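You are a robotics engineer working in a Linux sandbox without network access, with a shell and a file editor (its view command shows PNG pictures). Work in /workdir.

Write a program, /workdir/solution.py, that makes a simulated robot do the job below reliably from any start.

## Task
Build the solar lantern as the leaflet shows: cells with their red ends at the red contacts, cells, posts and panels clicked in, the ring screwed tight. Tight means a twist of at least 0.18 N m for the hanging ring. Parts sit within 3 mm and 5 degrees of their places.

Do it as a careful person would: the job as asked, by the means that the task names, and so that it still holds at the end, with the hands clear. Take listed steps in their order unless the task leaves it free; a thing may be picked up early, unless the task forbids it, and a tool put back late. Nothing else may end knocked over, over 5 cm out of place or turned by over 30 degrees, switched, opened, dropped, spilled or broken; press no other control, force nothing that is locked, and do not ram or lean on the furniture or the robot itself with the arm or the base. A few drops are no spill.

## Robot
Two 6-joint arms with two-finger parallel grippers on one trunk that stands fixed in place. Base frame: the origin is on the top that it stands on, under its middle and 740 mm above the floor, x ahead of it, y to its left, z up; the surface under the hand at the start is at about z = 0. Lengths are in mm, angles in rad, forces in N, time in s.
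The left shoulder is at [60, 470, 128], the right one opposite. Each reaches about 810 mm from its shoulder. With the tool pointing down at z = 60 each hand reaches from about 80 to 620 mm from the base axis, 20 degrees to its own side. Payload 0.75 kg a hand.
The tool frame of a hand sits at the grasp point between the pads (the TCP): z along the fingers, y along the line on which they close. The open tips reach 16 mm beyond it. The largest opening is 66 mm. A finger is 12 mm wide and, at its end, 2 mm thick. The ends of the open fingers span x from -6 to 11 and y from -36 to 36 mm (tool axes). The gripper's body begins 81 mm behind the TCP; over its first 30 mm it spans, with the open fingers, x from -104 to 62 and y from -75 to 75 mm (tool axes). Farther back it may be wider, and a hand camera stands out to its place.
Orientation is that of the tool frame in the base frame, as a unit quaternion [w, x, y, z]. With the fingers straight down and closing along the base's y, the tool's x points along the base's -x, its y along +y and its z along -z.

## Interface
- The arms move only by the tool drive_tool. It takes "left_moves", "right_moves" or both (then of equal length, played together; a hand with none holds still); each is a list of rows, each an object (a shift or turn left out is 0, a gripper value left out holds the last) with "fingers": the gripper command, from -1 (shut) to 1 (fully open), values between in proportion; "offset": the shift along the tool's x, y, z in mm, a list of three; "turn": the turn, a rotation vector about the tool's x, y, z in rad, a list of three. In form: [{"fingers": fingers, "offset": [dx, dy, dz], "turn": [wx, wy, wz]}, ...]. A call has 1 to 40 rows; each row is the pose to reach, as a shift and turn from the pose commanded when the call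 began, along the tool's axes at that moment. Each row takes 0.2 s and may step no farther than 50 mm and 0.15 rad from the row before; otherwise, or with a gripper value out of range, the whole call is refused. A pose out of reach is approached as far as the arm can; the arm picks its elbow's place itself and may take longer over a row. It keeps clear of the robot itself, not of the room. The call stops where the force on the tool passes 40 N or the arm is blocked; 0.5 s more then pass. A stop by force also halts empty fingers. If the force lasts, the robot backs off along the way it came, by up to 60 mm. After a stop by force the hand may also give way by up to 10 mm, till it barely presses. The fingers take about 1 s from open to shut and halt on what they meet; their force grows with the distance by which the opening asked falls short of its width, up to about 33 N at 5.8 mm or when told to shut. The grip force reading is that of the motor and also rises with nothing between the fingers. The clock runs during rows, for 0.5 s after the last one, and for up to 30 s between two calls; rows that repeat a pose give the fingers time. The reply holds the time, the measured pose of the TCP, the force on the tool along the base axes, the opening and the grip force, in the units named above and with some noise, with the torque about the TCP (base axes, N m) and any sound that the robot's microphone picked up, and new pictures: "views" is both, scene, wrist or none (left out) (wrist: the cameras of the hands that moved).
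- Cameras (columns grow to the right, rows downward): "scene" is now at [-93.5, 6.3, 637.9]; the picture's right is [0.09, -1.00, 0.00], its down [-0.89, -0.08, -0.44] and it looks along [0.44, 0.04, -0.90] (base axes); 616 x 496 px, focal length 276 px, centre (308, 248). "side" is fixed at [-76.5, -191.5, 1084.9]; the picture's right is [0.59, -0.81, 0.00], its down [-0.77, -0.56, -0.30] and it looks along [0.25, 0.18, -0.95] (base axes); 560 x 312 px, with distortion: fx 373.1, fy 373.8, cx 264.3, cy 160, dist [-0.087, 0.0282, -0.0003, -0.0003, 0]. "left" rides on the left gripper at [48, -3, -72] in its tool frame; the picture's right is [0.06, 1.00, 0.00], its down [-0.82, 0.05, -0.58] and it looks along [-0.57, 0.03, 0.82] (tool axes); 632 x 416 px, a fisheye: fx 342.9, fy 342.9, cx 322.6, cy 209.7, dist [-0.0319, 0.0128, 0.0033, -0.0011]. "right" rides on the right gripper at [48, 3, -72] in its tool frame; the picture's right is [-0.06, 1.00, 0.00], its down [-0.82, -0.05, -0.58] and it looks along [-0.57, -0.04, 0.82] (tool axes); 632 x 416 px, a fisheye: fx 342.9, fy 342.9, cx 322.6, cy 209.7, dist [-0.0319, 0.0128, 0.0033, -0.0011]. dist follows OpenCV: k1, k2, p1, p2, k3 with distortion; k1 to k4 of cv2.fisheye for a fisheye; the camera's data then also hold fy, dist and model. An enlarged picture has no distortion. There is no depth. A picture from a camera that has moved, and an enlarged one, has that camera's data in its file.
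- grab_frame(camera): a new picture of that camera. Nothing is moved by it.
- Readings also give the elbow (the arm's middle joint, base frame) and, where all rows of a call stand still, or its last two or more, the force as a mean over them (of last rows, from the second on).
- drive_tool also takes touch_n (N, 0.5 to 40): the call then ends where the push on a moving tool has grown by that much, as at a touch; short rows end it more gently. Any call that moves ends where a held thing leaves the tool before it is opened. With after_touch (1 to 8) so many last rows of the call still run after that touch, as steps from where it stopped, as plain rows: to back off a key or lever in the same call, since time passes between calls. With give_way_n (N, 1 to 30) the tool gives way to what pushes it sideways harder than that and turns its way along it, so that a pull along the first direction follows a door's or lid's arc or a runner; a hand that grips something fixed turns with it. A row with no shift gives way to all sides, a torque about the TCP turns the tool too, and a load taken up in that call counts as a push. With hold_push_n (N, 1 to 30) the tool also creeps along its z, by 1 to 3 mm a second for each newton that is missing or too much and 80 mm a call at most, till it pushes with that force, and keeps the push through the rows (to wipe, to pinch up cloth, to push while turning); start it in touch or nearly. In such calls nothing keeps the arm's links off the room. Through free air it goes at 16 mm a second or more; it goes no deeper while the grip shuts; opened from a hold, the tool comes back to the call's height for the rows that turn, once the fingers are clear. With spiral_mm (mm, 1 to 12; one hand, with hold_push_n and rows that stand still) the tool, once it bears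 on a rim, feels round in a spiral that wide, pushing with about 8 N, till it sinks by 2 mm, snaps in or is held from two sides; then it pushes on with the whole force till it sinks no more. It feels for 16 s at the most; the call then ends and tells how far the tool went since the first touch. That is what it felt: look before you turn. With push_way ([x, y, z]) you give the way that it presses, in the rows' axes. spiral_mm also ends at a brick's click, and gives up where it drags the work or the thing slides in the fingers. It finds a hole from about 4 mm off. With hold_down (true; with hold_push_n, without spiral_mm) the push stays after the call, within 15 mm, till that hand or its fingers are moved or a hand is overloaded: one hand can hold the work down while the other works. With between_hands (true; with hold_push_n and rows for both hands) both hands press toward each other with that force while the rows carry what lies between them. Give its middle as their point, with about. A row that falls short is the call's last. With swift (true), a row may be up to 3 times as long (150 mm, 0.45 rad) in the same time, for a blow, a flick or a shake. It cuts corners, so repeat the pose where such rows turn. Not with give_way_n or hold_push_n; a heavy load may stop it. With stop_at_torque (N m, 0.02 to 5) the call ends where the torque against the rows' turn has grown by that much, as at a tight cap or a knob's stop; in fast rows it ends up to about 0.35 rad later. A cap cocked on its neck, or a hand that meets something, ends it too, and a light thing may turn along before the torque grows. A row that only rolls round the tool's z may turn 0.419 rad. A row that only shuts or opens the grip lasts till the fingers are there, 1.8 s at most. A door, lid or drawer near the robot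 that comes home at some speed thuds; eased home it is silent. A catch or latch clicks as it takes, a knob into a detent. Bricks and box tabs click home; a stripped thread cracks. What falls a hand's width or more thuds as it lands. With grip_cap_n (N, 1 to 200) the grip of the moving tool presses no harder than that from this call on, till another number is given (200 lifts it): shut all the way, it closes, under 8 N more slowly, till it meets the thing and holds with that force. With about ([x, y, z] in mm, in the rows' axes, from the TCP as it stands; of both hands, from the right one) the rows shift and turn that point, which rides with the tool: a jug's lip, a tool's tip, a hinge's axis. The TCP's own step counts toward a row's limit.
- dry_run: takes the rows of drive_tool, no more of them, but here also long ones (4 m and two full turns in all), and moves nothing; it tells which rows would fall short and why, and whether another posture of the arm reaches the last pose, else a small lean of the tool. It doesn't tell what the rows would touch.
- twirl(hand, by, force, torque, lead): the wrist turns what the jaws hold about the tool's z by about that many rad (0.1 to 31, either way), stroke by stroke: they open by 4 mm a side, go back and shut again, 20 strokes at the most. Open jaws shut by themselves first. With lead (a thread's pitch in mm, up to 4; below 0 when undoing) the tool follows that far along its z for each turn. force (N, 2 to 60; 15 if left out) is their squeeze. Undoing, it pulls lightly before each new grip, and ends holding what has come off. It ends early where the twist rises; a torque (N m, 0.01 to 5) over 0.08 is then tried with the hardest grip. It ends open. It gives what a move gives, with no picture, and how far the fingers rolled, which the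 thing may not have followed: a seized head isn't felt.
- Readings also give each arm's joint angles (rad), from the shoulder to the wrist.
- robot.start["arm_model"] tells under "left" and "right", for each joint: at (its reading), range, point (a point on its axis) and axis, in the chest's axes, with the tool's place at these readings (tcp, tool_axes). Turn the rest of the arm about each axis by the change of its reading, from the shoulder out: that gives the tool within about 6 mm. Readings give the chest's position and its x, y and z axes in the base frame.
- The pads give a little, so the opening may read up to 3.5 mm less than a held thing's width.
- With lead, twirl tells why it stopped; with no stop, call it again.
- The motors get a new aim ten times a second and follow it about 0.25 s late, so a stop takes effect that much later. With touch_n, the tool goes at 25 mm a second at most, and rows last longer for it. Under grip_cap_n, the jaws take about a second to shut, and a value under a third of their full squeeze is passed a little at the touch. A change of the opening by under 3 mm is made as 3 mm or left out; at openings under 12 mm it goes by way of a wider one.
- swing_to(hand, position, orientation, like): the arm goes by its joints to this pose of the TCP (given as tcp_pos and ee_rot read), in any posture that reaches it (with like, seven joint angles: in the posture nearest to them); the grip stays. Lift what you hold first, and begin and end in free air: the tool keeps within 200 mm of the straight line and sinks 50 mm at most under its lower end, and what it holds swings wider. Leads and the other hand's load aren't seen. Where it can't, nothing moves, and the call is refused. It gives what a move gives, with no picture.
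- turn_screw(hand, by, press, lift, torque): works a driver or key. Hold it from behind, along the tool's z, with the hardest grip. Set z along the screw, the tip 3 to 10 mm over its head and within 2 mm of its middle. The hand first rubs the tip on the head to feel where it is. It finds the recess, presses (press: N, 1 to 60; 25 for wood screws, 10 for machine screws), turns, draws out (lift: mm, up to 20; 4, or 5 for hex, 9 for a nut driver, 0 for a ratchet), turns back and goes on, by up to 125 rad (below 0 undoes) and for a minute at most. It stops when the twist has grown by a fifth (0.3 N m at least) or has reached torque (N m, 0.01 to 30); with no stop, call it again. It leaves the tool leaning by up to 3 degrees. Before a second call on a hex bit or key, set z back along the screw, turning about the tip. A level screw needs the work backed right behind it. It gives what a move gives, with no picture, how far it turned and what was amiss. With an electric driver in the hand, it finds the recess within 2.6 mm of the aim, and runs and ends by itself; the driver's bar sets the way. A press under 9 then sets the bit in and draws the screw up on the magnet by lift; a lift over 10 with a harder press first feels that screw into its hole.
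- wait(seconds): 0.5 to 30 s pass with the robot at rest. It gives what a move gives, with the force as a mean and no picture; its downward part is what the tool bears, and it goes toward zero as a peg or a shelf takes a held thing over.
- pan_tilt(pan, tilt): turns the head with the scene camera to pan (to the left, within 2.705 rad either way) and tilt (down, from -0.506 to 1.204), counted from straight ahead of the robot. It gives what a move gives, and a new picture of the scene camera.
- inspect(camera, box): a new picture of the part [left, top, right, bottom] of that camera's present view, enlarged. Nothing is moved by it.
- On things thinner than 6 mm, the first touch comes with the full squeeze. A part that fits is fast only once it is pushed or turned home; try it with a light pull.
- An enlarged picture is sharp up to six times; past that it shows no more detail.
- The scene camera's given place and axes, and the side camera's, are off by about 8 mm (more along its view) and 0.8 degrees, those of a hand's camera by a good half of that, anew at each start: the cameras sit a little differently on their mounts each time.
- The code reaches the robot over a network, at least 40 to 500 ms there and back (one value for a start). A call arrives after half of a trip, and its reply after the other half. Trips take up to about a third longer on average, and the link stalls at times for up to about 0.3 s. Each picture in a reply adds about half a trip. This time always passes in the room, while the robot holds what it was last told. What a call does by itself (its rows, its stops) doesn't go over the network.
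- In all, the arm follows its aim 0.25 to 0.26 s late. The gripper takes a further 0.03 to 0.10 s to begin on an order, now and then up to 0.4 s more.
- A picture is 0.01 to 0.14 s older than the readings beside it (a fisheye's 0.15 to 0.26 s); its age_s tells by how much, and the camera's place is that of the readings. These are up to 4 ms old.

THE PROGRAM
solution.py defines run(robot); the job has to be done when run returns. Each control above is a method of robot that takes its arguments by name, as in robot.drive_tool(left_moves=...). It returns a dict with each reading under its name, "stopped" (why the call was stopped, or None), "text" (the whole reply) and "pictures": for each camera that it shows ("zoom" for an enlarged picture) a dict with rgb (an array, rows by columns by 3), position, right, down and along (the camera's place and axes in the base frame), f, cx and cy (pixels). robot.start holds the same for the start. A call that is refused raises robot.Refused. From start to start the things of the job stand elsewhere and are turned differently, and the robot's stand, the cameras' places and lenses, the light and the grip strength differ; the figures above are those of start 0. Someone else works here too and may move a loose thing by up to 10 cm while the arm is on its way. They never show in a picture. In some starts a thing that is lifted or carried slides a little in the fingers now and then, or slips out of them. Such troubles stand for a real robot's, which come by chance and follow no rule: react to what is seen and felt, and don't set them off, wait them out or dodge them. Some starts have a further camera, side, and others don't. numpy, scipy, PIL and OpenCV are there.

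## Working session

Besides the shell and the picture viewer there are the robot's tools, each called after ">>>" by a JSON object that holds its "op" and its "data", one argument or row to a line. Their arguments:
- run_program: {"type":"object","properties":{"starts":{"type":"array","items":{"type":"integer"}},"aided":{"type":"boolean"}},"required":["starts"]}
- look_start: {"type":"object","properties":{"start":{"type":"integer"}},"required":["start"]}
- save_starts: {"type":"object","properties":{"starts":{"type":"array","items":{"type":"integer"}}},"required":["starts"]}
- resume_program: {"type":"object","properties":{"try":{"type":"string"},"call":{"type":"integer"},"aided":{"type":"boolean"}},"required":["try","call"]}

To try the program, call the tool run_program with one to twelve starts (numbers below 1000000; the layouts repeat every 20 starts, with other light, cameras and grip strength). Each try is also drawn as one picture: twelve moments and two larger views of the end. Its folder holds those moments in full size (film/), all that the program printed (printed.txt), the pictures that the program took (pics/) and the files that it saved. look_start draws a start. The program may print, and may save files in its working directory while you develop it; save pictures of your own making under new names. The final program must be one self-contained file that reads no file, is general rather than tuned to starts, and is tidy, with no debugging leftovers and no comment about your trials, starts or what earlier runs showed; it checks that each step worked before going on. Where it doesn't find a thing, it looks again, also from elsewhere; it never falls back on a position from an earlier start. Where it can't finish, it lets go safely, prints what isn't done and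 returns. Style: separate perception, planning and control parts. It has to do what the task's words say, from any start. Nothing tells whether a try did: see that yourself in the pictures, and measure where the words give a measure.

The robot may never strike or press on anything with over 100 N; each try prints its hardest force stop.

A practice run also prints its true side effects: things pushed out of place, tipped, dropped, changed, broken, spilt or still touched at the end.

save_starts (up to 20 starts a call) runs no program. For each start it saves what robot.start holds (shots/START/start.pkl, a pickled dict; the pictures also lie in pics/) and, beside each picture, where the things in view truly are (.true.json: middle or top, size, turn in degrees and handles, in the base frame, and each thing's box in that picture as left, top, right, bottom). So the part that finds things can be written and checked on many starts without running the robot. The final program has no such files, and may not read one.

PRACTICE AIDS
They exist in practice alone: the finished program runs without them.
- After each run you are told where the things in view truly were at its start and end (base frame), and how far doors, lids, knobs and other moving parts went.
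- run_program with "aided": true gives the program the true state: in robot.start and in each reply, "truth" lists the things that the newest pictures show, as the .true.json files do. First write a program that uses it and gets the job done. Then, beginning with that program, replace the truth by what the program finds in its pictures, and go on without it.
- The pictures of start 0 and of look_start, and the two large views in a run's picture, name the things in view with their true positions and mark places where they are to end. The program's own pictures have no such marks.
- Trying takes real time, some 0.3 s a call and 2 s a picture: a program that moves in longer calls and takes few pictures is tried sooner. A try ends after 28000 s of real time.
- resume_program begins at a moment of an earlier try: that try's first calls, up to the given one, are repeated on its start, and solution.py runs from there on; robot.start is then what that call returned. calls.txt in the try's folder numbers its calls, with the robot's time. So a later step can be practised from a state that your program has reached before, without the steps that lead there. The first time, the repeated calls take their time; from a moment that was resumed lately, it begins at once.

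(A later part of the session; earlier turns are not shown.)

```bash
cd /workdir && cat src/d_find.py src/f_arm.py
```

```text
# ---------------------------------------------------------------- perception: cameras and their calibration

TABLE_GREY = np.array([135.0, 140.0, 142.0])


def camera_pose(picture):
    return Pose(picture["position"], from_axes(picture["right"], picture["down"], picture["along"]))


class Camera:
    """One of the robot's cameras, with its colours balanced on the bare table."""

    def __init__(self, link, name, body):
        self.link, self.name, self.body = link, name, body
        self.whole = View(link.robot.start["pictures"][name], body)
        self.gain = np.ones(3)

    def balance(self, around, others):
        view = self.view()
        points = np.array(around) * [1, 1, 0] + np.vstack([circle(r, 0) for r in (80, 95, 110)])
        pixels = view.project(points)
        bare = view.inside(pixels, 3) & (cast(others, self.body.pose.p, view.rays(pixels))[3] < 0)
        if bare.sum() > 10:
            self.gain = self.gain * TABLE_GREY / np.median(view.colours(pixels[bare])[:, 0], axis=0)

    def view(self, points=None, margin=12):
        """A new picture, enlarged to the given points if that shows them better."""
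        box = None
        if points is not None:
            size = np.array([self.whole.width, self.whole.height])
            pixels = np.clip(self.whole.project(points), 0, size)
            middle, half = (pixels.min(0) + pixels.max(0)) / 2, np.maximum(np.ptp(pixels, axis=0) / 2 + margin, 40)
            box = np.r_[np.maximum(middle - half, 0), np.minimum(middle + half, size)].astype(int)
        if box is None or max(box[2:] - box[:2]) > 440:
            picture = self.link.call("grab_frame", camera=self.name)["pictures"][self.name]
        else:
            picture = self.link.call("inspect", camera=self.name, box=box.tolist())["pictures"]["zoom"]
        return View(dict(picture, rgb=picture["rgb"] * self.gain), self.body)


def corners_of(bodies):
    return np.vstack([body.pose(body.shape.vertices) for body in bodies])


@dataclass
class Sighting:
    """A landmark's pose in a camera's frame; hand is None for the scene camera."""
    hand: object
    q: np.ndarray
    landmark: Body
    seen: Pose
    whitening: np.ndarray


class Calibration:
    """Finds the joints' offsets and the cameras' mounts from sightings of things that lie flat."""

    def __init__(self, hands, scene):
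        self.hands, self.scene = hands, scene
        self.given = [hand.mount for hand in hands] + [scene.local]
        self.values = np.zeros(30)
        self.apply(self.values)
        self.sightings, self.tips = [], []

    def add(self, hand, view, landmark, others):
        """Fit a landmark that is closely placed already, and keep what the view says of it."""
        fit = Fit({landmark: spread(30, 30, 4, 4)}, others)
        before = fit.state()
        fit.refine([(view, [landmark])], 0.8)
        covariance = fit.covariance + np.diag(spread(0.25, 0.35, 0.2, 0.08) ** 2)
        self.sightings.append(Sighting(hand, hand and hand.q, landmark, view.camera.pose.inv() @ landmark.pose,
                                       np.linalg.cholesky(np.linalg.inv(covariance)).T))
        fit.restore(before)

    def add_fingers(self, hand):
        """Keep where the hand's camera, as it is mounted now, sees the fingertips."""
        tips = FINGERTIP + [[0, s * WIDEST / 2, 0] for s in SIDES]
        self.tips.append((hand, tips, hand.camera.local.inv()(tips)))

    def apply(self, values):
        for hand, given, own in zip(self.hands, self.given, values[:24].reshape(2, 12)):
            hand.offsets, hand.camera.local = own[:6], given.nudged(own[6:])
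            hand.update(hand.q, hand.width)
        self.scene.local = self.given[2].nudged(values[24:30])

    def solve(self):
        """Returns each sighting's miss, in standard deviations."""
        landmarks = list({s.landmark: None for s in self.sightings})
        starts = [flat(*part.pose.p[:2], part.kind.rest, part.pose.yaw) for part in landmarks]
        arm = np.r_[np.full(6, 0.04), spread(4, 5, 0.5, 0.5)]
        scale = np.r_[arm, arm, spread(8, 14, 0.9, 0.9), np.tile([60, 60, 0.3], len(starts))]

        def misses(scaled):
            values = scaled * scale
            self.apply(values)
            for landmark, start, (x, y, yaw) in zip(landmarks, starts, values[30:].reshape(-1, 3)):
                landmark.place(start.nudged([x, y, 0, 0, 0, yaw]))
            rows = []
            for s in self.sightings:
                eye = s.hand.pose_at(s.q) @ s.hand.camera.local if s.hand else self.scene.pose
                rows.append(s.whitening @ s.landmark.pose.twist_to(eye @ s.seen))
            rows += [(hand.camera.local(seen) - tips).ravel() / 0.3 for hand, tips, seen in self.tips]
            return np.concatenate(rows + [scaled])

        result = least_squares(misses, np.r_[self.values, np.zeros(3 * len(starts))] / scale,
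                               loss="soft_l1", f_scale=2.0, max_nfev=20, ftol=1e-3)
        rest = misses(result.x)
        self.values = (result.x * scale)[:30]
        return np.linalg.norm(rest[:6 * len(self.sightings)].reshape(-1, 6), axis=1) / np.sqrt(6)


# ---------------------------------------------------------------- perception: finding things


class Part(Body):
    def __init__(self, kind, pose):
        super().__init__(kind.shape, pose)
        self.kind = kind

    @property
    def toppled(self):
        return self.pose.lean > 45


def likeness(tones, wanted):
    """From 0 to 1, how like the wanted tones these are."""
    chroma = 0.13 + 0.3 * np.linalg.norm(wanted[..., 1:], axis=-1)
    miss = tones - wanted
    brightness = np.where(miss[..., 0] < 0, 0.42, 0.3)     # shadows darken
    return np.exp(-0.5 * ((miss[..., 0] / brightness) ** 2 + (miss[..., 1:] ** 2).sum(-1) / chroma ** 2))


def filling(view, body, others):
    """How well the colours inside a body's outline match its paints."""
    pixels = view.project(body.pose(body.shape.vertices))
    low, high = np.maximum(pixels.min(0), 0), np.minimum(pixels.max(0), [view.width - 1, view.height - 1])
    if (high - low).min() < 3:
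        return 0.0
    grid = np.stack(np.meshgrid(*np.linspace(low, high, 36).T), -1).reshape(-1, 2)
    eye, rays = view.camera.pose.p, view.rays(grid)
    depth, wanted, spreads, met = cast([body] + [b for b in others if b is not body], eye, rays)
    shown = (met == 0) & (eye[2] + depth * rays[:, 2] > body.shape.rack)
    if shown.sum() < 10:
        return 0.0
    seen, wanted = tone(view.colours(grid[shown])[:, 0]), wanted[shown]
    even = np.abs(seen[:, 0] - wanted[:, 0] - np.median(seen[:, 0] - wanted[:, 0])) < 0.15 * spreads[shown]
    return float(likeness(seen, wanted).mean() * (0.4 + 0.6 * even.mean()))


def in_workspace(points):
    return (points[..., 0] > -60) & (points[..., 0] < 620) & (np.abs(points[..., 1]) < 480)


def yaw_variants(body, angles):
    """Twists that turn a body about the vertical."""
    return [(body, np.r_[0, 0, 0, body.pose.R[2] * np.radians(a)]) for a in angles if a]


def redness(view, part, pose):
    """How red the picture is where the part's red pieces would be."""
    pieces = [solid.vertices.mean(0) for solid in part.shape.solids if solid.paint in ("red", "rust")]
    return tone(view.colours(view.project(pose(pieces)))[:, 0])[:, 1].mean()


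def patches(view, kind, others, astray):
    """The pixels that have a kind's colour and show no known body, and by how much what lies there is raised.

    A part that has gone astray may also lie on one of the broad ones."""
    grid = np.stack(np.meshgrid(np.arange(0, view.width, 4), np.arange(0, view.height, 4)), -1).reshape(-1, 2)
    key = tone(0.85 * np.array(PAINTS[kind.key][:3]))
    grid = grid[(likeness(tone(view.colours(grid)[:, 0]), key) > 0.3) & in_workspace(view.on_level(grid, TRAY_TOP))]
    eye, rays = view.camera.pose.p, view.rays(grid)
    depth, expected, _, met = cast(others, eye, rays)
    broad = np.array([astray and isinstance(body, Part) and body.kind in (BASE, DECK, ROOF) for body in others] + [False])
    free = (met < 0) | (broad[met] & (likeness(expected, key) < 0.25))
    return grid[free], np.where(met < 0, 0, eye[2] + np.minimum(depth, 1e4) * rays[:, 2] - TRAY_TOP)[free]


def sweep(view, kind, rest, others, astray):
    """Slide a kind's outline, turned every way, over each patch of a view that may show it.

    Returns (score, pose) of the likeliest places."""
    middle = rest(kind.shape.centre * [1, 1, 0] + [0, 0, np.median(kind.shape.skin[:, 2])])
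    grid, raised = patches(view, kind, others, astray)
    cells, members, counts = np.unique(grid // (4 * SLIDE), axis=0, return_inverse=True, return_counts=True)
    period = np.clip(kind.period if rest.lean < 1 else 180, 1, 180)
    step = np.clip(900 / np.ptp(rest(kind.shape.vertices), axis=0)[:2].max(), 6, 23)
    found = []
    for cell in np.flatnonzero(counts > 3):
        anchor, lift = (cells[cell] + 0.5) * 4 * SLIDE, np.median(raised[members.ravel() == cell])
        for yaw in np.linspace(-period / 2, period / 2, int(period / step) + 1, endpoint=False):
            def lying_at(pixel):
                return Pose(view.on_level(pixel, middle[2] + lift)[0] - rot_z(yaw) @ middle, rot_z(yaw)) @ rest

            trial = Body(kind.shape, lying_at(anchor))
            for score, shift in Fit({trial: spread()}, []).shifts(view, [trial], 2 * SLIDE, 3)[1]:
                if np.abs(grid - (anchor + shift)).max(1).min() < 14:
                    found.append((score, lying_at(anchor + shift)))
    return found


def confirm(view, part, others, doubt=0.7, lean=0.3):
    """Fit a part that lies within some millimetres of where it is placed; returns how well it matches."""
    def refined(play):
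        return Fit({part: standing(part, 10, doubt, 15, lean)}, others).refine([(view, [part])], play)

    refined(6.0)
    if part.kind.period > 180:
        part.local = max([part.local, part.local @ flat(0, 0, 0, 180)], key=lambda pose: redness(view, part, pose))
    return refined(2.0).support()[0] * np.sqrt(filling(view, part, others))


def standing(part, across, height, yaw, lean=0.3):
    """How far a part that rests on something level may be from where it is believed to be."""
    level = spread(across, height, lean, yaw * (part.kind.period > 0)).reshape(2, 3)
    return np.sqrt(level ** 2 @ part.pose.R ** 2).ravel() + np.radians([0, 0, 0, part.kind.wobble, 0, 0])


def facing(views, body):
    """The view that shows a body nearest to its middle."""
    return min(views, key=lambda view: np.linalg.norm(view.project(body.centre) - [view.width / 2, view.height / 2]))


def overlap(a, b):
    return min(one.shape.clearance(one.pose.inv()(two.pose(two.shape.skin))).min() for one, two in ((a, b), (b, a))) < 2


def candidates(views, kind, rest, others, doubt, astray, count):
    """The likeliest places of a kind of part that rests in a certain way, as (match, part)."""
    places = [(score, pose, view) for view in views for score, pose in sweep(view, kind, rest, others, astray)]
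    tried = []
    for _, pose, view in sorted(places, key=lambda entry: -entry[0]):
        part = Part(kind, pose)
        if (len(tried) < count and view.inside(view.project(corners_of([part]))).mean() > 0.7
                and all(np.linalg.norm(part.centre - other.centre) > (20 if match > 0.55 else 4) for match, other in tried)):
            tried.append((confirm(view, part, others, doubt, 2 if astray else 0.3), part))
    return tried


def find_parts(views, kinds, others, doubt=0.7, astray=False):
    """Look for one part for each entry of kinds; returns those that were found.

    Parts that have gone astray may have toppled, or lie askew."""
    found, missing = [], list(kinds)
    leaflets = [body for body in others if body.shape is LEAFLET.shape]
    for _ in range(2):
        tried = [entry for kind in dict.fromkeys(missing)
                 for rest in [flat(0, 0, kind.rest)] + [fall.raised(TRAY_TOP / 2) for fall in kind.falls if astray]
                 for entry in candidates(views, kind, rest, others + found, doubt, astray, 4 + 2 * missing.count(kind))]
        for match, part in sorted(tried, key=lambda entry: -entry[0]):
            if match > part.kind.match and part.kind in missing and not any(overlap(part, other) for other in found + leaflets):
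                missing.remove(part.kind)
                found.append(part)
    return found


# ---------------------------------------------------------------- control

STIFFNESS = np.array([43.0, 265.0, 227.0, 78.0, 37.0, 17.0])    # N m per rad
DRAG = np.array([4.5, 0.3, 0.3, 2.0, 1.3, 3.7]) / 1000          # rad of lag from friction without load
DROOP = np.array([0, 0, 0, 0, -0.002, 0])                       # rad by which a freed joint rests off its aim
SHOULDER = np.eye(6)[1]
NOTCH = 0.0008                                                  # half a step of a motor, in rad


class Setback(Exception):
    """Something did not go as planned."""


class Link:
    """Calls the robot, and keeps the hands' models abreast of its readings."""

    def __init__(self, robot):
        self.robot = robot
        self.hands = [Hand(side, robot.start) for side in ("left", "right")]
        self.snaps = self.pops = 0      # how often a click fit has been heard to take, and to let go
        self.reply = robot.start

    @property
    def clicks(self):
        return self.snaps - self.pops

    def call(self, name, **arguments):
        try:
            reply = getattr(self.robot, name)(**arguments)
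        except self.robot.Refused as refusal:
            raise Setback(f"{name} was refused: {refusal}") from refusal
        sounds = " ".join(line for line in reply["text"].splitlines() if line.startswith("heard"))
        self.snaps, self.pops = self.snaps + sounds.count("snap"), self.pops + sounds.count("pop")
        if "left_tcp_pos" in reply:
            self.reply = reply
            for hand in self.hands:
                angles = np.array(reply[f"{hand.side}_joint angles"])[JOINTS]
                hand.update(hand.chain.sharpened(angles, reply[f"{hand.side}_tcp_pos"]), reply[f"{hand.side}_grip_width"])
        return reply


class Arm:
    """Drives one soft arm, aiming each joint ahead of its goal by what weight and friction cost it."""

    def __init__(self, link, hand):
        self.link, self.hand, self.chain = link, hand, hand.chain
        self.way = np.ones(6)
        self.bias, self.droop = np.zeros((2, 6)), DROOP
        self.aim = hand.q - self.chain.weight(hand.q) / STIFFNESS
        self.in_step = False

    def lag(self, q, way):
        sag = self.chain.weight(q) / STIFFNESS
        return sag - way * (DRAG + 0.56 * np.abs(sag)) + np.where(way > 0, *self.bias)

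    def neutral(self, step=0.0):
        """The aim that bears just the arm's weight, where it is or a step further on."""
        q = self.hand.q + step
        return q - self.chain.weight(q) / STIFFNESS - self.droop

    def learn(self, miss, gain):
        """Correct the lag, for the way each joint went last, by how far it has come to rest beyond its goal."""
        self.bias = np.clip(self.bias + gain * np.clip(miss, -0.008, 0.008) * [self.way > 0, self.way < 0], -0.02, 0.02)

    def driven(self, step, joints, push=0.0):
        """The aim for a step or a push, in which only these joints are driven through their friction."""
        moving = np.isin(range(6), joints) & (np.abs(step + push) > NOTCH / 2)
        self.way = np.where(moving, np.sign(step + push), self.way)
        q = self.hand.q + step
        return np.where(moving, q - self.lag(q, self.way), self.neutral(step)) + push

    def synchronise(self):
        """After a stop the commanded pose is uncertain; in free air, command it outright."""
        if not self.in_step:
            aim = self.neutral()
            pose = self.chain.pose(aim)
            *xyz, w = Rotation.from_matrix(pose.R).as_quat().tolist()
            like = np.insert(aim, 2, 0.0).tolist()
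            with contextlib.suppress(Setback):
                self.link.call("swing_to", hand=self.hand.side, position=pose.p.tolist(), orientation=[w, *xyz], like=like)
                self.aim, self.in_step = aim, True

    def send(self, aims):
        """Play a list of joint aims, one a row."""
        while aims:
            origin, rows = self.chain.pose(self.aim), []
            for aim in aims[:40]:
                twist = origin.twist_to(self.chain.pose(aim))
                if np.linalg.norm(twist[3:]) > 2.9:
                    break
                rows.append({"offset": twist[:3].tolist(), "turn": twist[3:].tolist()})
            reply = self.link.call("drive_tool", **{f"{self.hand.side}_moves": rows})
            self.aim, aims = aims[len(rows) - 1], aims[len(rows):]
            stopped, load = reply["stopped"] or ("at the end of its reach" * ("out of reach" in reply["text"])), self.hand.load
            if stopped:
                self.aim, self.in_step = self.hand.q, False
            if load and ("left the tool" in stopped or self.hand.width < max(load.kind.width - 5.5, 0.5)):
                self.hand.drop()
                raise Setback(f"the {load.kind.name} slipped out of the fingers")
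            if stopped:
                raise Setback(f"the arm was {stopped}")

    def spaced(self, aims, pace):
        """Fill in aims so that no step is longer than pace."""
        filled = [self.aim]
        for aim in aims:
            count = int(stride(self.chain.pose(filled[-1]), self.chain.pose(aim)) / pace) + 1
            filled += list(np.linspace(filled[-1], aim, count + 1)[1:])
        return filled[1:]

    def follow(self, path, pace, free=True):
        """Go along a list of postures, easing in and out. In free air the misses teach the lag."""
        poses = [self.chain.pose(q) for q in path]
        lengths = np.cumsum([0] + [stride(a, b) + 1e-6 for a, b in zip(poses, poses[1:])])
        marks, step = [0.0], 0.0
        while marks[-1] < lengths[-1]:
            step = min(pace, 2 * step + 4, 0.45 * (lengths[-1] - marks[-1]) + 0.8)
            marks.append(marks[-1] + step)
        postures = np.array([np.interp(marks[1:], lengths, angles) for angles in np.transpose(path)]).T
        sent, driven, aims = self.hand.q, np.zeros(6, bool), [self.neutral()]
        for q in postures:
            moving = (np.abs(q - sent) > NOTCH) | (driven & ((q - sent) * self.way > 0))
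            self.way = np.where(moving, np.sign(q - sent), self.way)
            sent, driven = np.where(moving, q, sent), driven | moving
            aims.append(np.where(moving, q - self.lag(q, self.way), aims[-1]))
        self.send(self.spaced(aims[1:], 29.0) + aims[-1:])
        if free:
            self.learn((self.hand.q - sent) * driven, 0.35)

    def slide(self, goal, pace=10.0, free=True):
        """Move the tool straight to a pose."""
        self.synchronise()
        path = straight(self.hand, self.hand.q, goal)
        if path is None or self.hand.leeway(path[-1]) < -0.05:
            raise Setback("a pose is out of reach")
        self.follow(path, pace, free)

    def travel(self, room, goal):
        self.synchronise()
        route = plan_route(self.hand, room, goal)
        if route is None:
            raise Setback("there is no free route")
        self.go(route)

    def go(self, route):
        self.synchronise()
        self.follow(route, 20.0 if self.hand.load else 26.0)

    def attempt(self, route):
        """Try a route with an empty hand. Returns whether it got to the end."""
        with contextlib.suppress(Setback):
            self.go(route)
            return True
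        return False

    def settle(self, goal, point, tolerance=1.3):
        """Bring the tool to a pose, judged at a point that is given in its frame."""
        for _ in range(3):
            if np.linalg.norm(self.hand.tool.pose(point) - goal(point)) < tolerance and gap(self.hand.tool.pose, goal)[1] < 0.7:
                break
            self.slide(goal)

    def motion(self, point):
        """How a point, given in the tool's frame, shifts and turns with each joint."""
        return self.chain.jacobian(self.hand.q + self.hand.offsets, self.hand.tool.pose(point))

    def hover(self, goal, point, height):
        """Go to where a dip by the shoulder takes the tool to a pose, and a point that rides with it so far down."""
        q = self.hand.joints_for(goal, self.hand.q)
        if q is None:
            raise Setback("a pose is out of reach")
        self.settle(self.hand.pose_at(q + SHOULDER * height / self.motion(point)[2, 1]), point)

    def dip(self, goal, point, height):
        """Lower a point by the shoulder, to some height over its goal, and steer it there with the wrist.

        While the shoulder moves, the wrist's joints are shaken free of their friction and settle close to their aims."""
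        pose, J, step = self.hand.tool.pose, self.motion(point), np.zeros(6)
        miss = np.r_[goal(point) - pose(point), rotvec(goal.R @ pose.R.T)[2]]
        step[[1, 3, 4, 5]] = np.linalg.solve(J[[0, 1, 2, 5]][:, [1, 3, 4, 5]], miss)
        step += SHOULDER * height / J[2, 1]
        wanted, aim = self.hand.q + step, self.driven(step, [1, 5])
        self.send(self.spaced([aim], 8.0) + [aim])
        if height > 0:
            self.droop = self.droop + [0, 0, 0, 0.5, 0.5, 0] * np.clip(self.hand.q - wanted, -0.008, 0.008)

    def stir(self, point, radius):
        """Circle a point with the wrist, while the push on it stays as it is."""
        steps = np.linalg.solve(self.motion(point)[:2, 3:5], circle(radius, 0, 6)[:, :2].T).T
        self.send([self.aim + np.r_[0, 0, 0, step, 0] for step in steps for _ in range(2)] + [self.aim] * 2)

    def press(self, force, point, sideways=(0, 0)):
        """Push down at a point, given in the tool's frame, and keep pushing. Only the shoulder goes along.

        Returns the force as it reads."""
        aim = self.driven(np.zeros(6), [1], np.r_[sideways, -force] @ self.motion(point)[:3] / 1000 / STIFFNESS)
        self.send(self.spaced([aim], 3.0) + [aim] * 2)
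        return np.linalg.norm(self.link.reply[f"{self.hand.side}_force"])

    def relax(self):
        """Take the force off the tool without moving it."""
        self.send(self.spaced([self.neutral()], 6.0))

    def roll_left(self):
        """How much farther the tool can turn about its own axis."""
        return self.chain.limits[5, 1] - 0.2 - self.chain.handedness * self.hand.q[5]

    def roll(self, angle, pause=0):
        """Turn the tool about its own axis. Returns the twist on it, read after a pause of so many rows."""
        aim = self.aim + np.eye(6)[5] * angle * self.chain.handedness
        self.send(self.spaced([aim], 50.0) + [aim] * pause)
        return -self.hand.tool.pose.R[:, 2] @ self.link.reply[f"{self.hand.side}_torque"]

    def jaws(self, width):
        command = float(np.clip(2 * width / WIDEST - 1, -1, 1))
        self.link.call("drive_tool", **{f"{self.hand.side}_moves": [{"fingers": command}]})
        return self.hand.width
```

```bash
cd /workdir && cat src/b_kit.py; cat x_drop.py; cat f.sh
```

```text
# ---------------------------------------------------------------- the kit's parts and the gripper

# Red, green, blue of a face turned up, and how freely its look may vary.
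PAINTS = {
    "table": (112, 120, 126, 1.6), "room": (140, 140, 135, 2.5), "slate": (85, 97, 108, 1.0),
    "green": (54, 138, 79, 1.45), "white": (208, 213, 212, 1.0), "hole": (75, 78, 78, 1.4),
    "yellow": (226, 215, 45, 1.5), "ochre": (130, 120, 15, 1.4), "gold": (205, 170, 40, 1.2),
    "red": (205, 50, 48, 1.2), "teal": (63, 165, 168, 1.35), "black": (42, 42, 41, 1.0),
    "frost": (250, 255, 255, 1.2), "grey": (150, 158, 156, 1.2), "paper": (225, 222, 210, 1.2),
    "mirror": (175, 175, 172, 1.3), "steel": (150, 155, 152, 2.0), "thread": (205, 203, 203, 1.6),
    "rust": (170, 75, 50, 1.8), "solar": (62, 55, 72, 1.6), "groove": (22, 22, 22, 1.0),
    "casing": (62, 60, 58, 1.0),
}
SIDES = (-1, 1)
ROD_TOP = 160.0
TRAY_TOP = 8.0
FINGERTIP = np.array([2.0, 0.0, 16.0])
PINCH = Pose([2.0, 0.0, 10.0])
WIDEST = 66.0
MAST = Pose([22, 0, 0], rot_y(-13))


def taper(lower, upper, paint, **options):
    return Solid(oblong(*lower), oblong(*upper), paint, **options)


def spot(radius, z, paint):
    return drum(radius, (z, z + 0.05), paint, corners=20, rims=(False, True))


def base_shape():
    solids = [block(both(56), both(46), (0, 5), "green"),
              drum(3, (3, 145), "steel", corners=16, rims=(False, False)),
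              drum(3, (145, ROD_TOP - 1.2), "thread", corners=16, rims=(False, False)),
              drum(3, (ROD_TOP - 1.2, ROD_TOP), "thread", 2, corners=16, rims=(False, True)),
              block(both(11), (-48, -46), (9, 19), "black", seen=False)]
    for s in SIDES:
        end, side = (s * 56, s * 52.9), (s * 46, s * 42.9)
        solids += [block(end, both(46), (0, 25.7), "green"), block(both(56), side, (0, 25.7), "green"),
                   taper((end, both(46), 25.7), ((s * 56, s * 53.9), both(46), 27.1), "green"),
                   taper((both(56), side, 25.7), (both(56), (s * 46, s * 43.9), 27.1), "green")]
        for y in (-21, 21):
            xs, ys = (s * 33.2, s * 34.8), (y - 7, y + 7)
            solids += [block(xs, ys, (5, 18), "rust" if s > 0 else "green"),
                       taper((xs, ys, 18), ((s * 33.75, xs[1]), ys, 19.2), "red" if s > 0 else "frost")]
            solids += [block((s * 23, s * 25), (y + t * 9.5, y + t * 12.5), (5, 17), "green") for t in SIDES]
    return Shape(solids)


def cell_shape():
    lying = Pose(R=rot_y(90))
    return Shape([drum(9, (-32.5, 24.3), "teal", at=lying), drum(9, (24.3, 31.3), "red", at=lying)])


def deck_shape():
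    sockets = [block(both(4.4), both(4.4), (16, 16.05), "hole", at=flat(s * 46, t * 36), rims=(False, True))
               for s in SIDES for t in SIDES]
    return Shape([block(both(56), both(46), (4, 16), "white"), drum(13, (16, 28), "white"), spot(3.7, 28, "hole"),
                  block(both(52), both(42), (0, 4), "white", seen=False)] + sockets)


def column_shape():
    strips = [block((10, 12.6), both(2.2), (7.5, 49), "gold", at=flat(0, 0, 0, a)) for a in range(0, 360, 45)]
    return Shape([drum(12, (0, 56), "grey"), spot(3.9, 56, "hole")] + strips)


def cone_shape():
    return Shape([drum(23, (0, 13.9), "slate", rims=(False, False)),
                  drum(23, (13.9, 14), "mirror", rims=(False, True)), spot(3.7, 14, "black")])


def post_shape():
    solids = [block(both(3), both(3), (8, 93), "groove"), block(both(4), both(4), (0, 8), "black")]
    for s in SIDES:
        for t in SIDES:
            rib = (s * 1.9, s * 6), (t * 1.9, t * 6)
            solids += [block(*rib, (8, 90), "black"),
                       taper((*rib, 90), ((s * 3.55, s * 6), (t * 3.55, t * 6), 93), "black")]
    return Shape(solids)


def pane_shape(width):
    full, blunt = (both(width / 2), both(1.5)), (both(width / 2 - 0.75), both(0.75))
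    return Shape([block(*full, (3, 80), "frost"), taper((*full, 80), (*blunt, 83), "frost", smooth=True, rims=(False, "soft")),
                  taper((*blunt, 0), (*full, 3), "frost", smooth=True, rims=("soft", False))], rack=24)


def roof_shape():
    return Shape([block(both(60), both(50), (5.5, 10.6), "yellow"), drum(13, (10.6, 23), "yellow"), spot(3.7, 23, "ochre")])


def seal_shape():
    return Shape([drum(11, (0, 8), "red"), spot(3.7, 8, "hole")])


def ring_shape():
    section = circle(4, 0, 12) + [14.9, 0, 0]
    turns = [section @ rot_y(a).T + [0, 0, 31.3] for a in np.linspace(0, 360, 19)]
    hoop = [Solid(a, b, "black", smooth=True, rims=(False, False)) for a, b in zip(turns, turns[1:])]
    return Shape(hoop + [drum(11, (0, 14), "black")])


def panel_shape():
    return Shape([block(both(45), both(13), (0, 5), "solar")])


def leaflet_shape():
    return Shape([block((0, 2), both(214), (0, 296), "paper", at=Pose(R=rot_y(35)))])


def foot_shape():
    return Shape([drum(110, (0, 11), "casing", corners=8, at=flat(0, 0, 0, 22.5)),
                  drum(68, (11, 80), "casing", corners=16), drum(58, (80, 160), "casing", corners=12),
                  block((-190, -70), both(55), (0, 70), "casing")])


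def mast_shape():
    return Shape([drum(48, (0, 12), "grey", at=Pose(MAST.p), corners=12), block(both(20), both(20), (0, 450), "casing", at=MAST)])


def finger_shape(side):
    def section(back, xs):
        return oblong(xs, (side * 0.07 * back, side * (1.3 + 0.38 * back)), FINGERTIP[2] - back)

    tip, middle, knuckle = section(0, (-3.1, 7.0)), section(34, (-13, 14.8)), section(60, (-27, 31))
    return Shape([Solid(tip, middle, "black", rims=(True, False)), Solid(middle, knuckle, "black", seen=False),
                  block((-27, 31), (side * 4, side * 26), (-44, -77), "black", seen=False)])


def palm_shape():
    boxes = [(both(22), both(75), (-77, -110)), (both(30), both(30), (-110, -215)),
             ((-50, -107), both(22), (-103, -152))]
    bracket = taper(((-20, -22), both(12), -81), ((-20, -90), both(12), -106), "black", seen=False)
    return Shape([block(*box, "black", seen=False) for box in boxes] + [bracket])


def lens_shape():
    return Shape([block(both(9), both(9), (-17, 0), "black", seen=False)])


def snag_shape():
    return Shape([block(both(4), both(22), (FINGERTIP[2] - 3, FINGERTIP[2]), "black", seen=False)])


def hand_down(yaw, tilt=0.0):
    """Fingers down, the camera on the side named by yaw, the wrist leaning that way by tilt."""
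    return rot_z(yaw) @ rot_y(tilt) @ rot_x(180)


def grip(x, z, yaw=0.0, tilt=0.0):
    """The tool's pose in a part's frame: fingertips at height z, and x along yaw from its middle."""
    R = hand_down(yaw, tilt)
    return Pose(rot_z(yaw) @ [x, 0, z] - R @ FINGERTIP, R)


def turns(step):
    return [rot_z(a) for a in np.arange(0, 360, step)]


def leaning(x, z, tilts, yaws=(0,)):
    """Grips x off a part's middle, on either side, with the wrist leaning outward and the lowest fingertip corner at z."""
    return [grip(s * x, z + 5 * np.sin(np.radians(tilt)), yaw, s * tilt)
            for yaw in yaws for tilt in tilts for s in (SIDES if x or tilt else (1,))]


def lying(height, middle, turns):
    """Poses of a toppled part, whose axis has its middle at some height over the work top."""
    return [Pose([0, 0, height], R) @ Pose([0, 0, -middle]) for R in turns]


@dataclass(eq=False)
class Kind:
    name: str
    shape: Shape
    key: str            # the paint by which it is spotted
    period: float       # it looks the same after a turn by so many degrees; 0 if it is round
    rest: float         # height of its frame as it waits on a tray
    width: float = 0.0  # across the grip
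    grips: list = field(default_factory=list)
    alike: tuple = ()   # turns in its own frame that make no difference to the build
    entry: float = 0.0  # height over its seat at which it first meets the lantern
    marks: tuple = ()   # the kinds of part by which its seat is sighted
    click: float = 0.0  # the hardest push, in N, that its click fit may take; 0 if it has none
    hover: float = 10.0  # height over its entry from which it is sighted
    proud: float = 2.5  # height over its seat at which it may stop when lowered
    spare: list = field(default_factory=list)   # grips for where the usual ones won't do
    falls: list = field(default_factory=list)   # its poses when it has toppled
    sideways: list = field(default_factory=list)    # grips from above for when it has toppled
    match: float = 0.42     # how well a picture has to match it for it to count as found
    swing: float = 1.0      # how prone it is to swing between the fingers
    wobble: float = 0.0     # by how many degrees it may lean about its length as it waits
    stand: float = 0.0  # height of its frame on the bare work top; None if it would topple there

    @property
    def upright(self):
        return [] if self.stand is None else [flat(0, 0, self.stand)]


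LEAFLET = Kind("leaflet", leaflet_shape(), "paper", 180, 12)
BASE = Kind("base", base_shape(), "green", 360, 1, 6, leaning(0, 144, (0, 20), range(0, 180, 45)), turns(360), stand=1)
CELL = Kind("cell", cell_shape(), "teal", 360, 20, 18, leaning(10, -4.5, [23], (0, 180)),
            [rot_x(a) for a in (0, -4, 4)], 14, [BASE], click=34, proud=7, stand=9,
            spare=leaning(0, -4, (0, 20), (0, 180)) + leaning(16, -4, [0], (0, 180)))
DECK = Kind("deck", deck_shape(), "white", 180, 8, 26, [grip(-2, 19.5, yaw, 29) for yaw in range(0, 360, 30)],
            turns(180), ROD_TOP - 27, [BASE])
COLUMN = Kind("LED column", column_shape(), "gold", 45, 8, 25, leaning(0, 36, (0, 12)), turns(45), ROD_TOP - 51, [BASE, DECK],
              hover=15, spare=leaning(-4, 26, (40, 50)), falls=lying(12, 28, [rot_y(90)]),
              sideways=leaning(-5, 23, (90, 70)))
CONE = Kind("mirror cone", cone_shape(), "mirror", 0, 8, 46, leaning(0, 3, (0, 12)), turns(30), ROD_TOP - 107, [BASE, DECK, COLUMN])
POST = Kind("post", post_shape(), "black", 90, 9, 12, leaning(0, 73, (0, 12)), turns(90), 8, [DECK], click=22, hover=22,
            proud=4, spare=leaning(-1, 52, (40, 50)), falls=lying(6, 46, [rot_y(90), rot_y(-90)]),
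            sideways=[grip for z in (42, 20, 70) for grip in leaning(-2, z, (90, 65, 115))])
PANE = dict(alike=turns(180), entry=85, marks=[DECK, POST], hover=15, proud=14, match=0.74, wobble=2, stand=None)
WIDE_PANE = Kind("wide pane", pane_shape(85), "frost", 180, 8, 3,
                 [grip(x, 69, 0, tilt) for x, tilt in ((0, 8), (0, 15), (12, 0), (24, -8))], **PANE)
NARROW_PANE = Kind("narrow pane", pane_shape(65), "frost", 180, 8, 3,
                   [grip(x, 60, 0, tilt) for x, tilt in ((0, 0), (0, 15), (14, -8))], **PANE)
PANES = (WIDE_PANE, NARROW_PANE)
ROOF = Kind("roof", roof_shape(), "yellow", 180, 8, 26, leaning(0, 14, (0, 12), range(0, 180, 30)), turns(180),
            ROD_TOP - 118.2, [BASE, DECK, POST])
SEAL = Kind("seal", seal_shape(), "red", 0, 8, 22, leaning(0, 2, (0, 15)), turns(30), ROD_TOP - 141.2, [BASE, ROOF], swing=0.05)
RING = Kind("ring", ring_shape(), "black", 180, 8, 8, [grip(2, 24)], turns(180), ROD_TOP - 153.2, [BASE, ROOF, SEAL],
            spare=leaning(0, 34, (15, 22)) + [flat(s * 14.9, 0) @ side for s in SIDES for side in leaning(-2, 26, [45], [90])],
            falls=lying(11.2, 14, [rot_x(102), rot_x(-102)]),
            sideways=[Pose([0, 0, 31.3], rot_y(a)) @ flat(14.9, 0) @ side
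                      for a in (0, -60, -120, 180) for side in leaning(-2, -5, (68, 90, 112), [90])])
PANEL = Kind("solar panel", panel_shape(), "solar", 180, 16, 26, leaning(30, 1, (0, 10, 20)) + leaning(38, 1, (0, 10)),
             turns(180), 2, [ROOF], click=34, proud=7)
ON_THE_ROD = (DECK, COLUMN, CONE, ROOF, SEAL)

# The leaflet's steps: each part and its seat in the base's frame.
STEPS = ([(CELL, flat(0, y, 14.6)) for y in (21, -21)]
         + [(DECK, flat(0, 0, 23)), (COLUMN, flat(0, 0, 51)), (CONE, flat(0, 0, 107))]
         + [(POST, flat(s * 46, t * 36, 30.6)) for s in (1, -1) for t in (1, -1)]
         + [(WIDE_PANE, flat(0, t * 36, 39)) for t in (1, -1)]
         + [(NARROW_PANE, flat(s * 46, 0, 39, 90)) for s in (1, -1)]
         + [(ROOF, flat(0, 0, 118.2)), (SEAL, flat(0, 0, 141.2)), (RING, flat(0, 0, 154))]
         + [(PANEL, flat(0, y, 128.8)) for y in (31, -31)])
import random
DROPS=(); ROWS=(3,14); DEV.armed=False; DEV.dropped=set(); DEV.lost=None
_insert=Builder.insert
def insert(job,hand,seat):
    DEV.armed=job.done in DROPS and job.done not in DEV.dropped and not job.setbacks; DEV.step=job.done
    try: return _insert(job,hand,seat)
    finally: DEV.armed=False
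Builder.insert=insert
_call2=Link.call
def call2(self,name,**k):
    side=next((s for s in ('left','right') if s+'_moves' in k),None)
    if DEV.armed and name=='drive_tool' and len(k[side+'_moves'])>16:
        DEV.armed=False; DEV.dropped.add(DEV.step); hand=next(h for h in self.hands if h.side==side)
        n=random.randint(*ROWS); rows=[dict(r) for r in k[side+'_moves'][:n+1]]
        rows[n-2]['fingers']=min(1,2*(hand.width+7)/WIDEST-1)
        _call2(self,name,**{side+'_moves':rows}); LOG('DROP',hand.load.kind.name,'row',n,ps(hand.load.pose)); DEV.lost=hand.load.kind
        r=_call2(self,name,**{side+'_moves':[{'fingers':-1}]})
        return dict(r,stopped='the held thing left the tool')
    return _call2(self,name,**k)
Link.call=call2
_survey=Bench.survey
def survey(b):
    _survey(b)
    if DEV.lost:
        b.scene.view(); T=DEV.truth or []; T=T['things'] if isinstance(T,dict) else T
        LOG('LANDED',[(x['centre'],x['yaw'],x['tilt'],x['foot_top_z']) for x in T if DEV.lost.name.split()[-1].lower() in x['name'].lower()],'seen',[ps(p.pose) for p in b.loose(DEV.lost)]); DEV.lost=None
Bench.survey=survey
#!/bin/bash
# f.sh RUN FROM TO  : log between "=== STEP FROM " and "=== STEP TO "
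awk -v a="=== STEP $2 " -v b="=== STEP $3 " 'index($0,a)&&!f{f=1;print;next} f&&index($0,b){print;exit} f{print}' /workdir/runs/$1*/log.txt | sed 's/; scene.*//; s/  */ /g; s/ [0-9]*s\]/]/; s/\[ /[/g; s/ Room//; s/refine/R/; s/droop\[[^]]*\]//' | grep -v "${4:-XXXX}" | cut -c1-${W:-190}
```

```bash
cd /workdir && ls runs | tail -8; grep -n "=== STEP\|DROP\|LANDED\|SETBACK\|Step " runs/041_start57/log.txt | cut -c1-220 | sed -n 1,80p
```

```text
040_start53
040_start54
040_start55
040_start56
041_start57
041_start58
041_start59
041_start60
58:[89 145s] === STEP 0 call 89 real 132 setbacks 0
124:[152 253s] === STEP 1 call 152 real 194 setbacks 0
142:[168 277s]    DROP cell row 5 (52.4,243.1,84.8 y-87.5 l3.8)
146:[169 278s] === STEP 1r1 call 169
170:[177 284s]  LANDED [([40.0, 317.0, 19.0], -84.0, 113, [5.0, 33.0]), ([224.0, 26.0, 15.0], -94.0, 5, [5.0, 25.0])] seen ['(40.8,314.0,19.7 y-83.8 l4.9)']
171:[177 284s] === STEP 1 call 177 real 231 setbacks 1
190:[191 317s] === STEP 1r2 call 191
216:[198 325s] === STEP 1 call 198 real 255 setbacks 2
287:[264 435s] === STEP 2 call 264 real 319 setbacks 0
335:[310 489s] === STEP 3 call 310 real 365 setbacks 0
351:[325 513s]    DROP LED column row 5 (263.0,-306.5,91.3 y103.3 l2.5)
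355:[326 514s] === STEP 3r1 call 326
378:[334 519s]  LANDED [([254.0, -330.0, 36.0], -89.0, 0, [8.0, 64.0])] seen ['(257.0,-331.4,7.9 y-0.5 l1.0)']
379:[334 519s] === STEP 3 call 334 real 397 setbacks 1
428:[380 590s] === STEP 4 call 380 real 444 setbacks 0
445:[395 612s]    DROP mirror cone row 11 (232.8,-205.4,84.4 y-60.2 l5.7)
449:[396 614s] === STEP 4r1 call 396
471:[404 620s]  LANDED [([225.0, -246.0, 27.0], -43.0, 5, [17.0, 36.0])] seen ['(227.7,-247.0,18.6 y-0.5 l3.6)']
472:[404 620s] === STEP 4 call 404 real 473 setbacks 1
519:[447 679s] === STEP 5 call 447 real 510 setbacks 0
536:[462 705s]    DROP post row 4 (130.2,200.4,110.4 y93.8 l0.7)
540:[463 706s] === STEP 5r1 call 463
561:[470 711s]  LANDED [([118.0, 353.0, 55.0], -86.0, 0, [9.0, 102.0]), ([122.0, 303.0, 55.0], -86.0, 0, [9.0, 102.0]), ([125.0, 254.0, 55.0], -86.0, 0, [9.0, 102.0]), ([129.0, 204.0, 55.0], -86.0, 0, [9.0, 102.0])] seen
562:[470 711s] === STEP 5 call 470 real 540 setbacks 1
609:[510 772s] === STEP 6 call 510 real 587 setbacks 0
626:[524 794s]    DROP post row 10 (145.1,163.6,164.0 y92.1 l0.2)
630:[525 795s] === STEP 6r1 call 525
650:[533 801s]  LANDED [([118.0, 353.0, 55.0], -86.0, 0, [9.0, 102.0]), ([120.0, 313.0, 56.0], -86.0, 13, [9.0, 102.0]), ([150.0, 251.0, 14.0], 12.0, 90, [8.0, 20.0]), ([237.0, -21.0, 78.0], -93.0, 0, [31.0, 124.0])] see
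651:[533 801s] === STEP 6 call 533 real 629 setbacks 1
705:[581 879s] === STEP 7 call 581 real 685 setbacks 0
723:[596 902s]    DROP post row 9 (168.9,240.1,141.1 y91.1 l0.3)
727:[597 903s] === STEP 7r1 call 597
746:[605 908s]  LANDED [([212.0, 272.0, 14.0], 56.0, 90, [8.0, 20.0]), ([166.0, -17.0, 78.0], -93.0, 0, [31.0, 124.0]), ([150.0, 251.0, 14.0], 12.0, 90, [8.0, 20.0]), ([238.0, -21.0, 78.0], -93.0, 0, [31.0, 124.0])] seen
756:[606 908s] === STEP 7 call 606 real 731 setbacks 1
793:[637 993s] === STEP 7r2 call 637
819:[644 999s] === STEP 7 call 644 real 807 setbacks 2
878:[701 1140s] === STEP 7r3 call 701
895:[707 1146s] === STEP 7 call 707 real 905 setbacks 3
930:[735 1212s] === STEP 7r4 call 735
939:[737 1219s] === STEP 7r5 call 737
946:[738 1219s] === STEP 7r6 call 738
966:[747 1244s] === STEP 7r7 call 747
974:[748 1244s] === STEP 7r8 call 748
982:[749 1244s] === STEP 7r9 call 749
```

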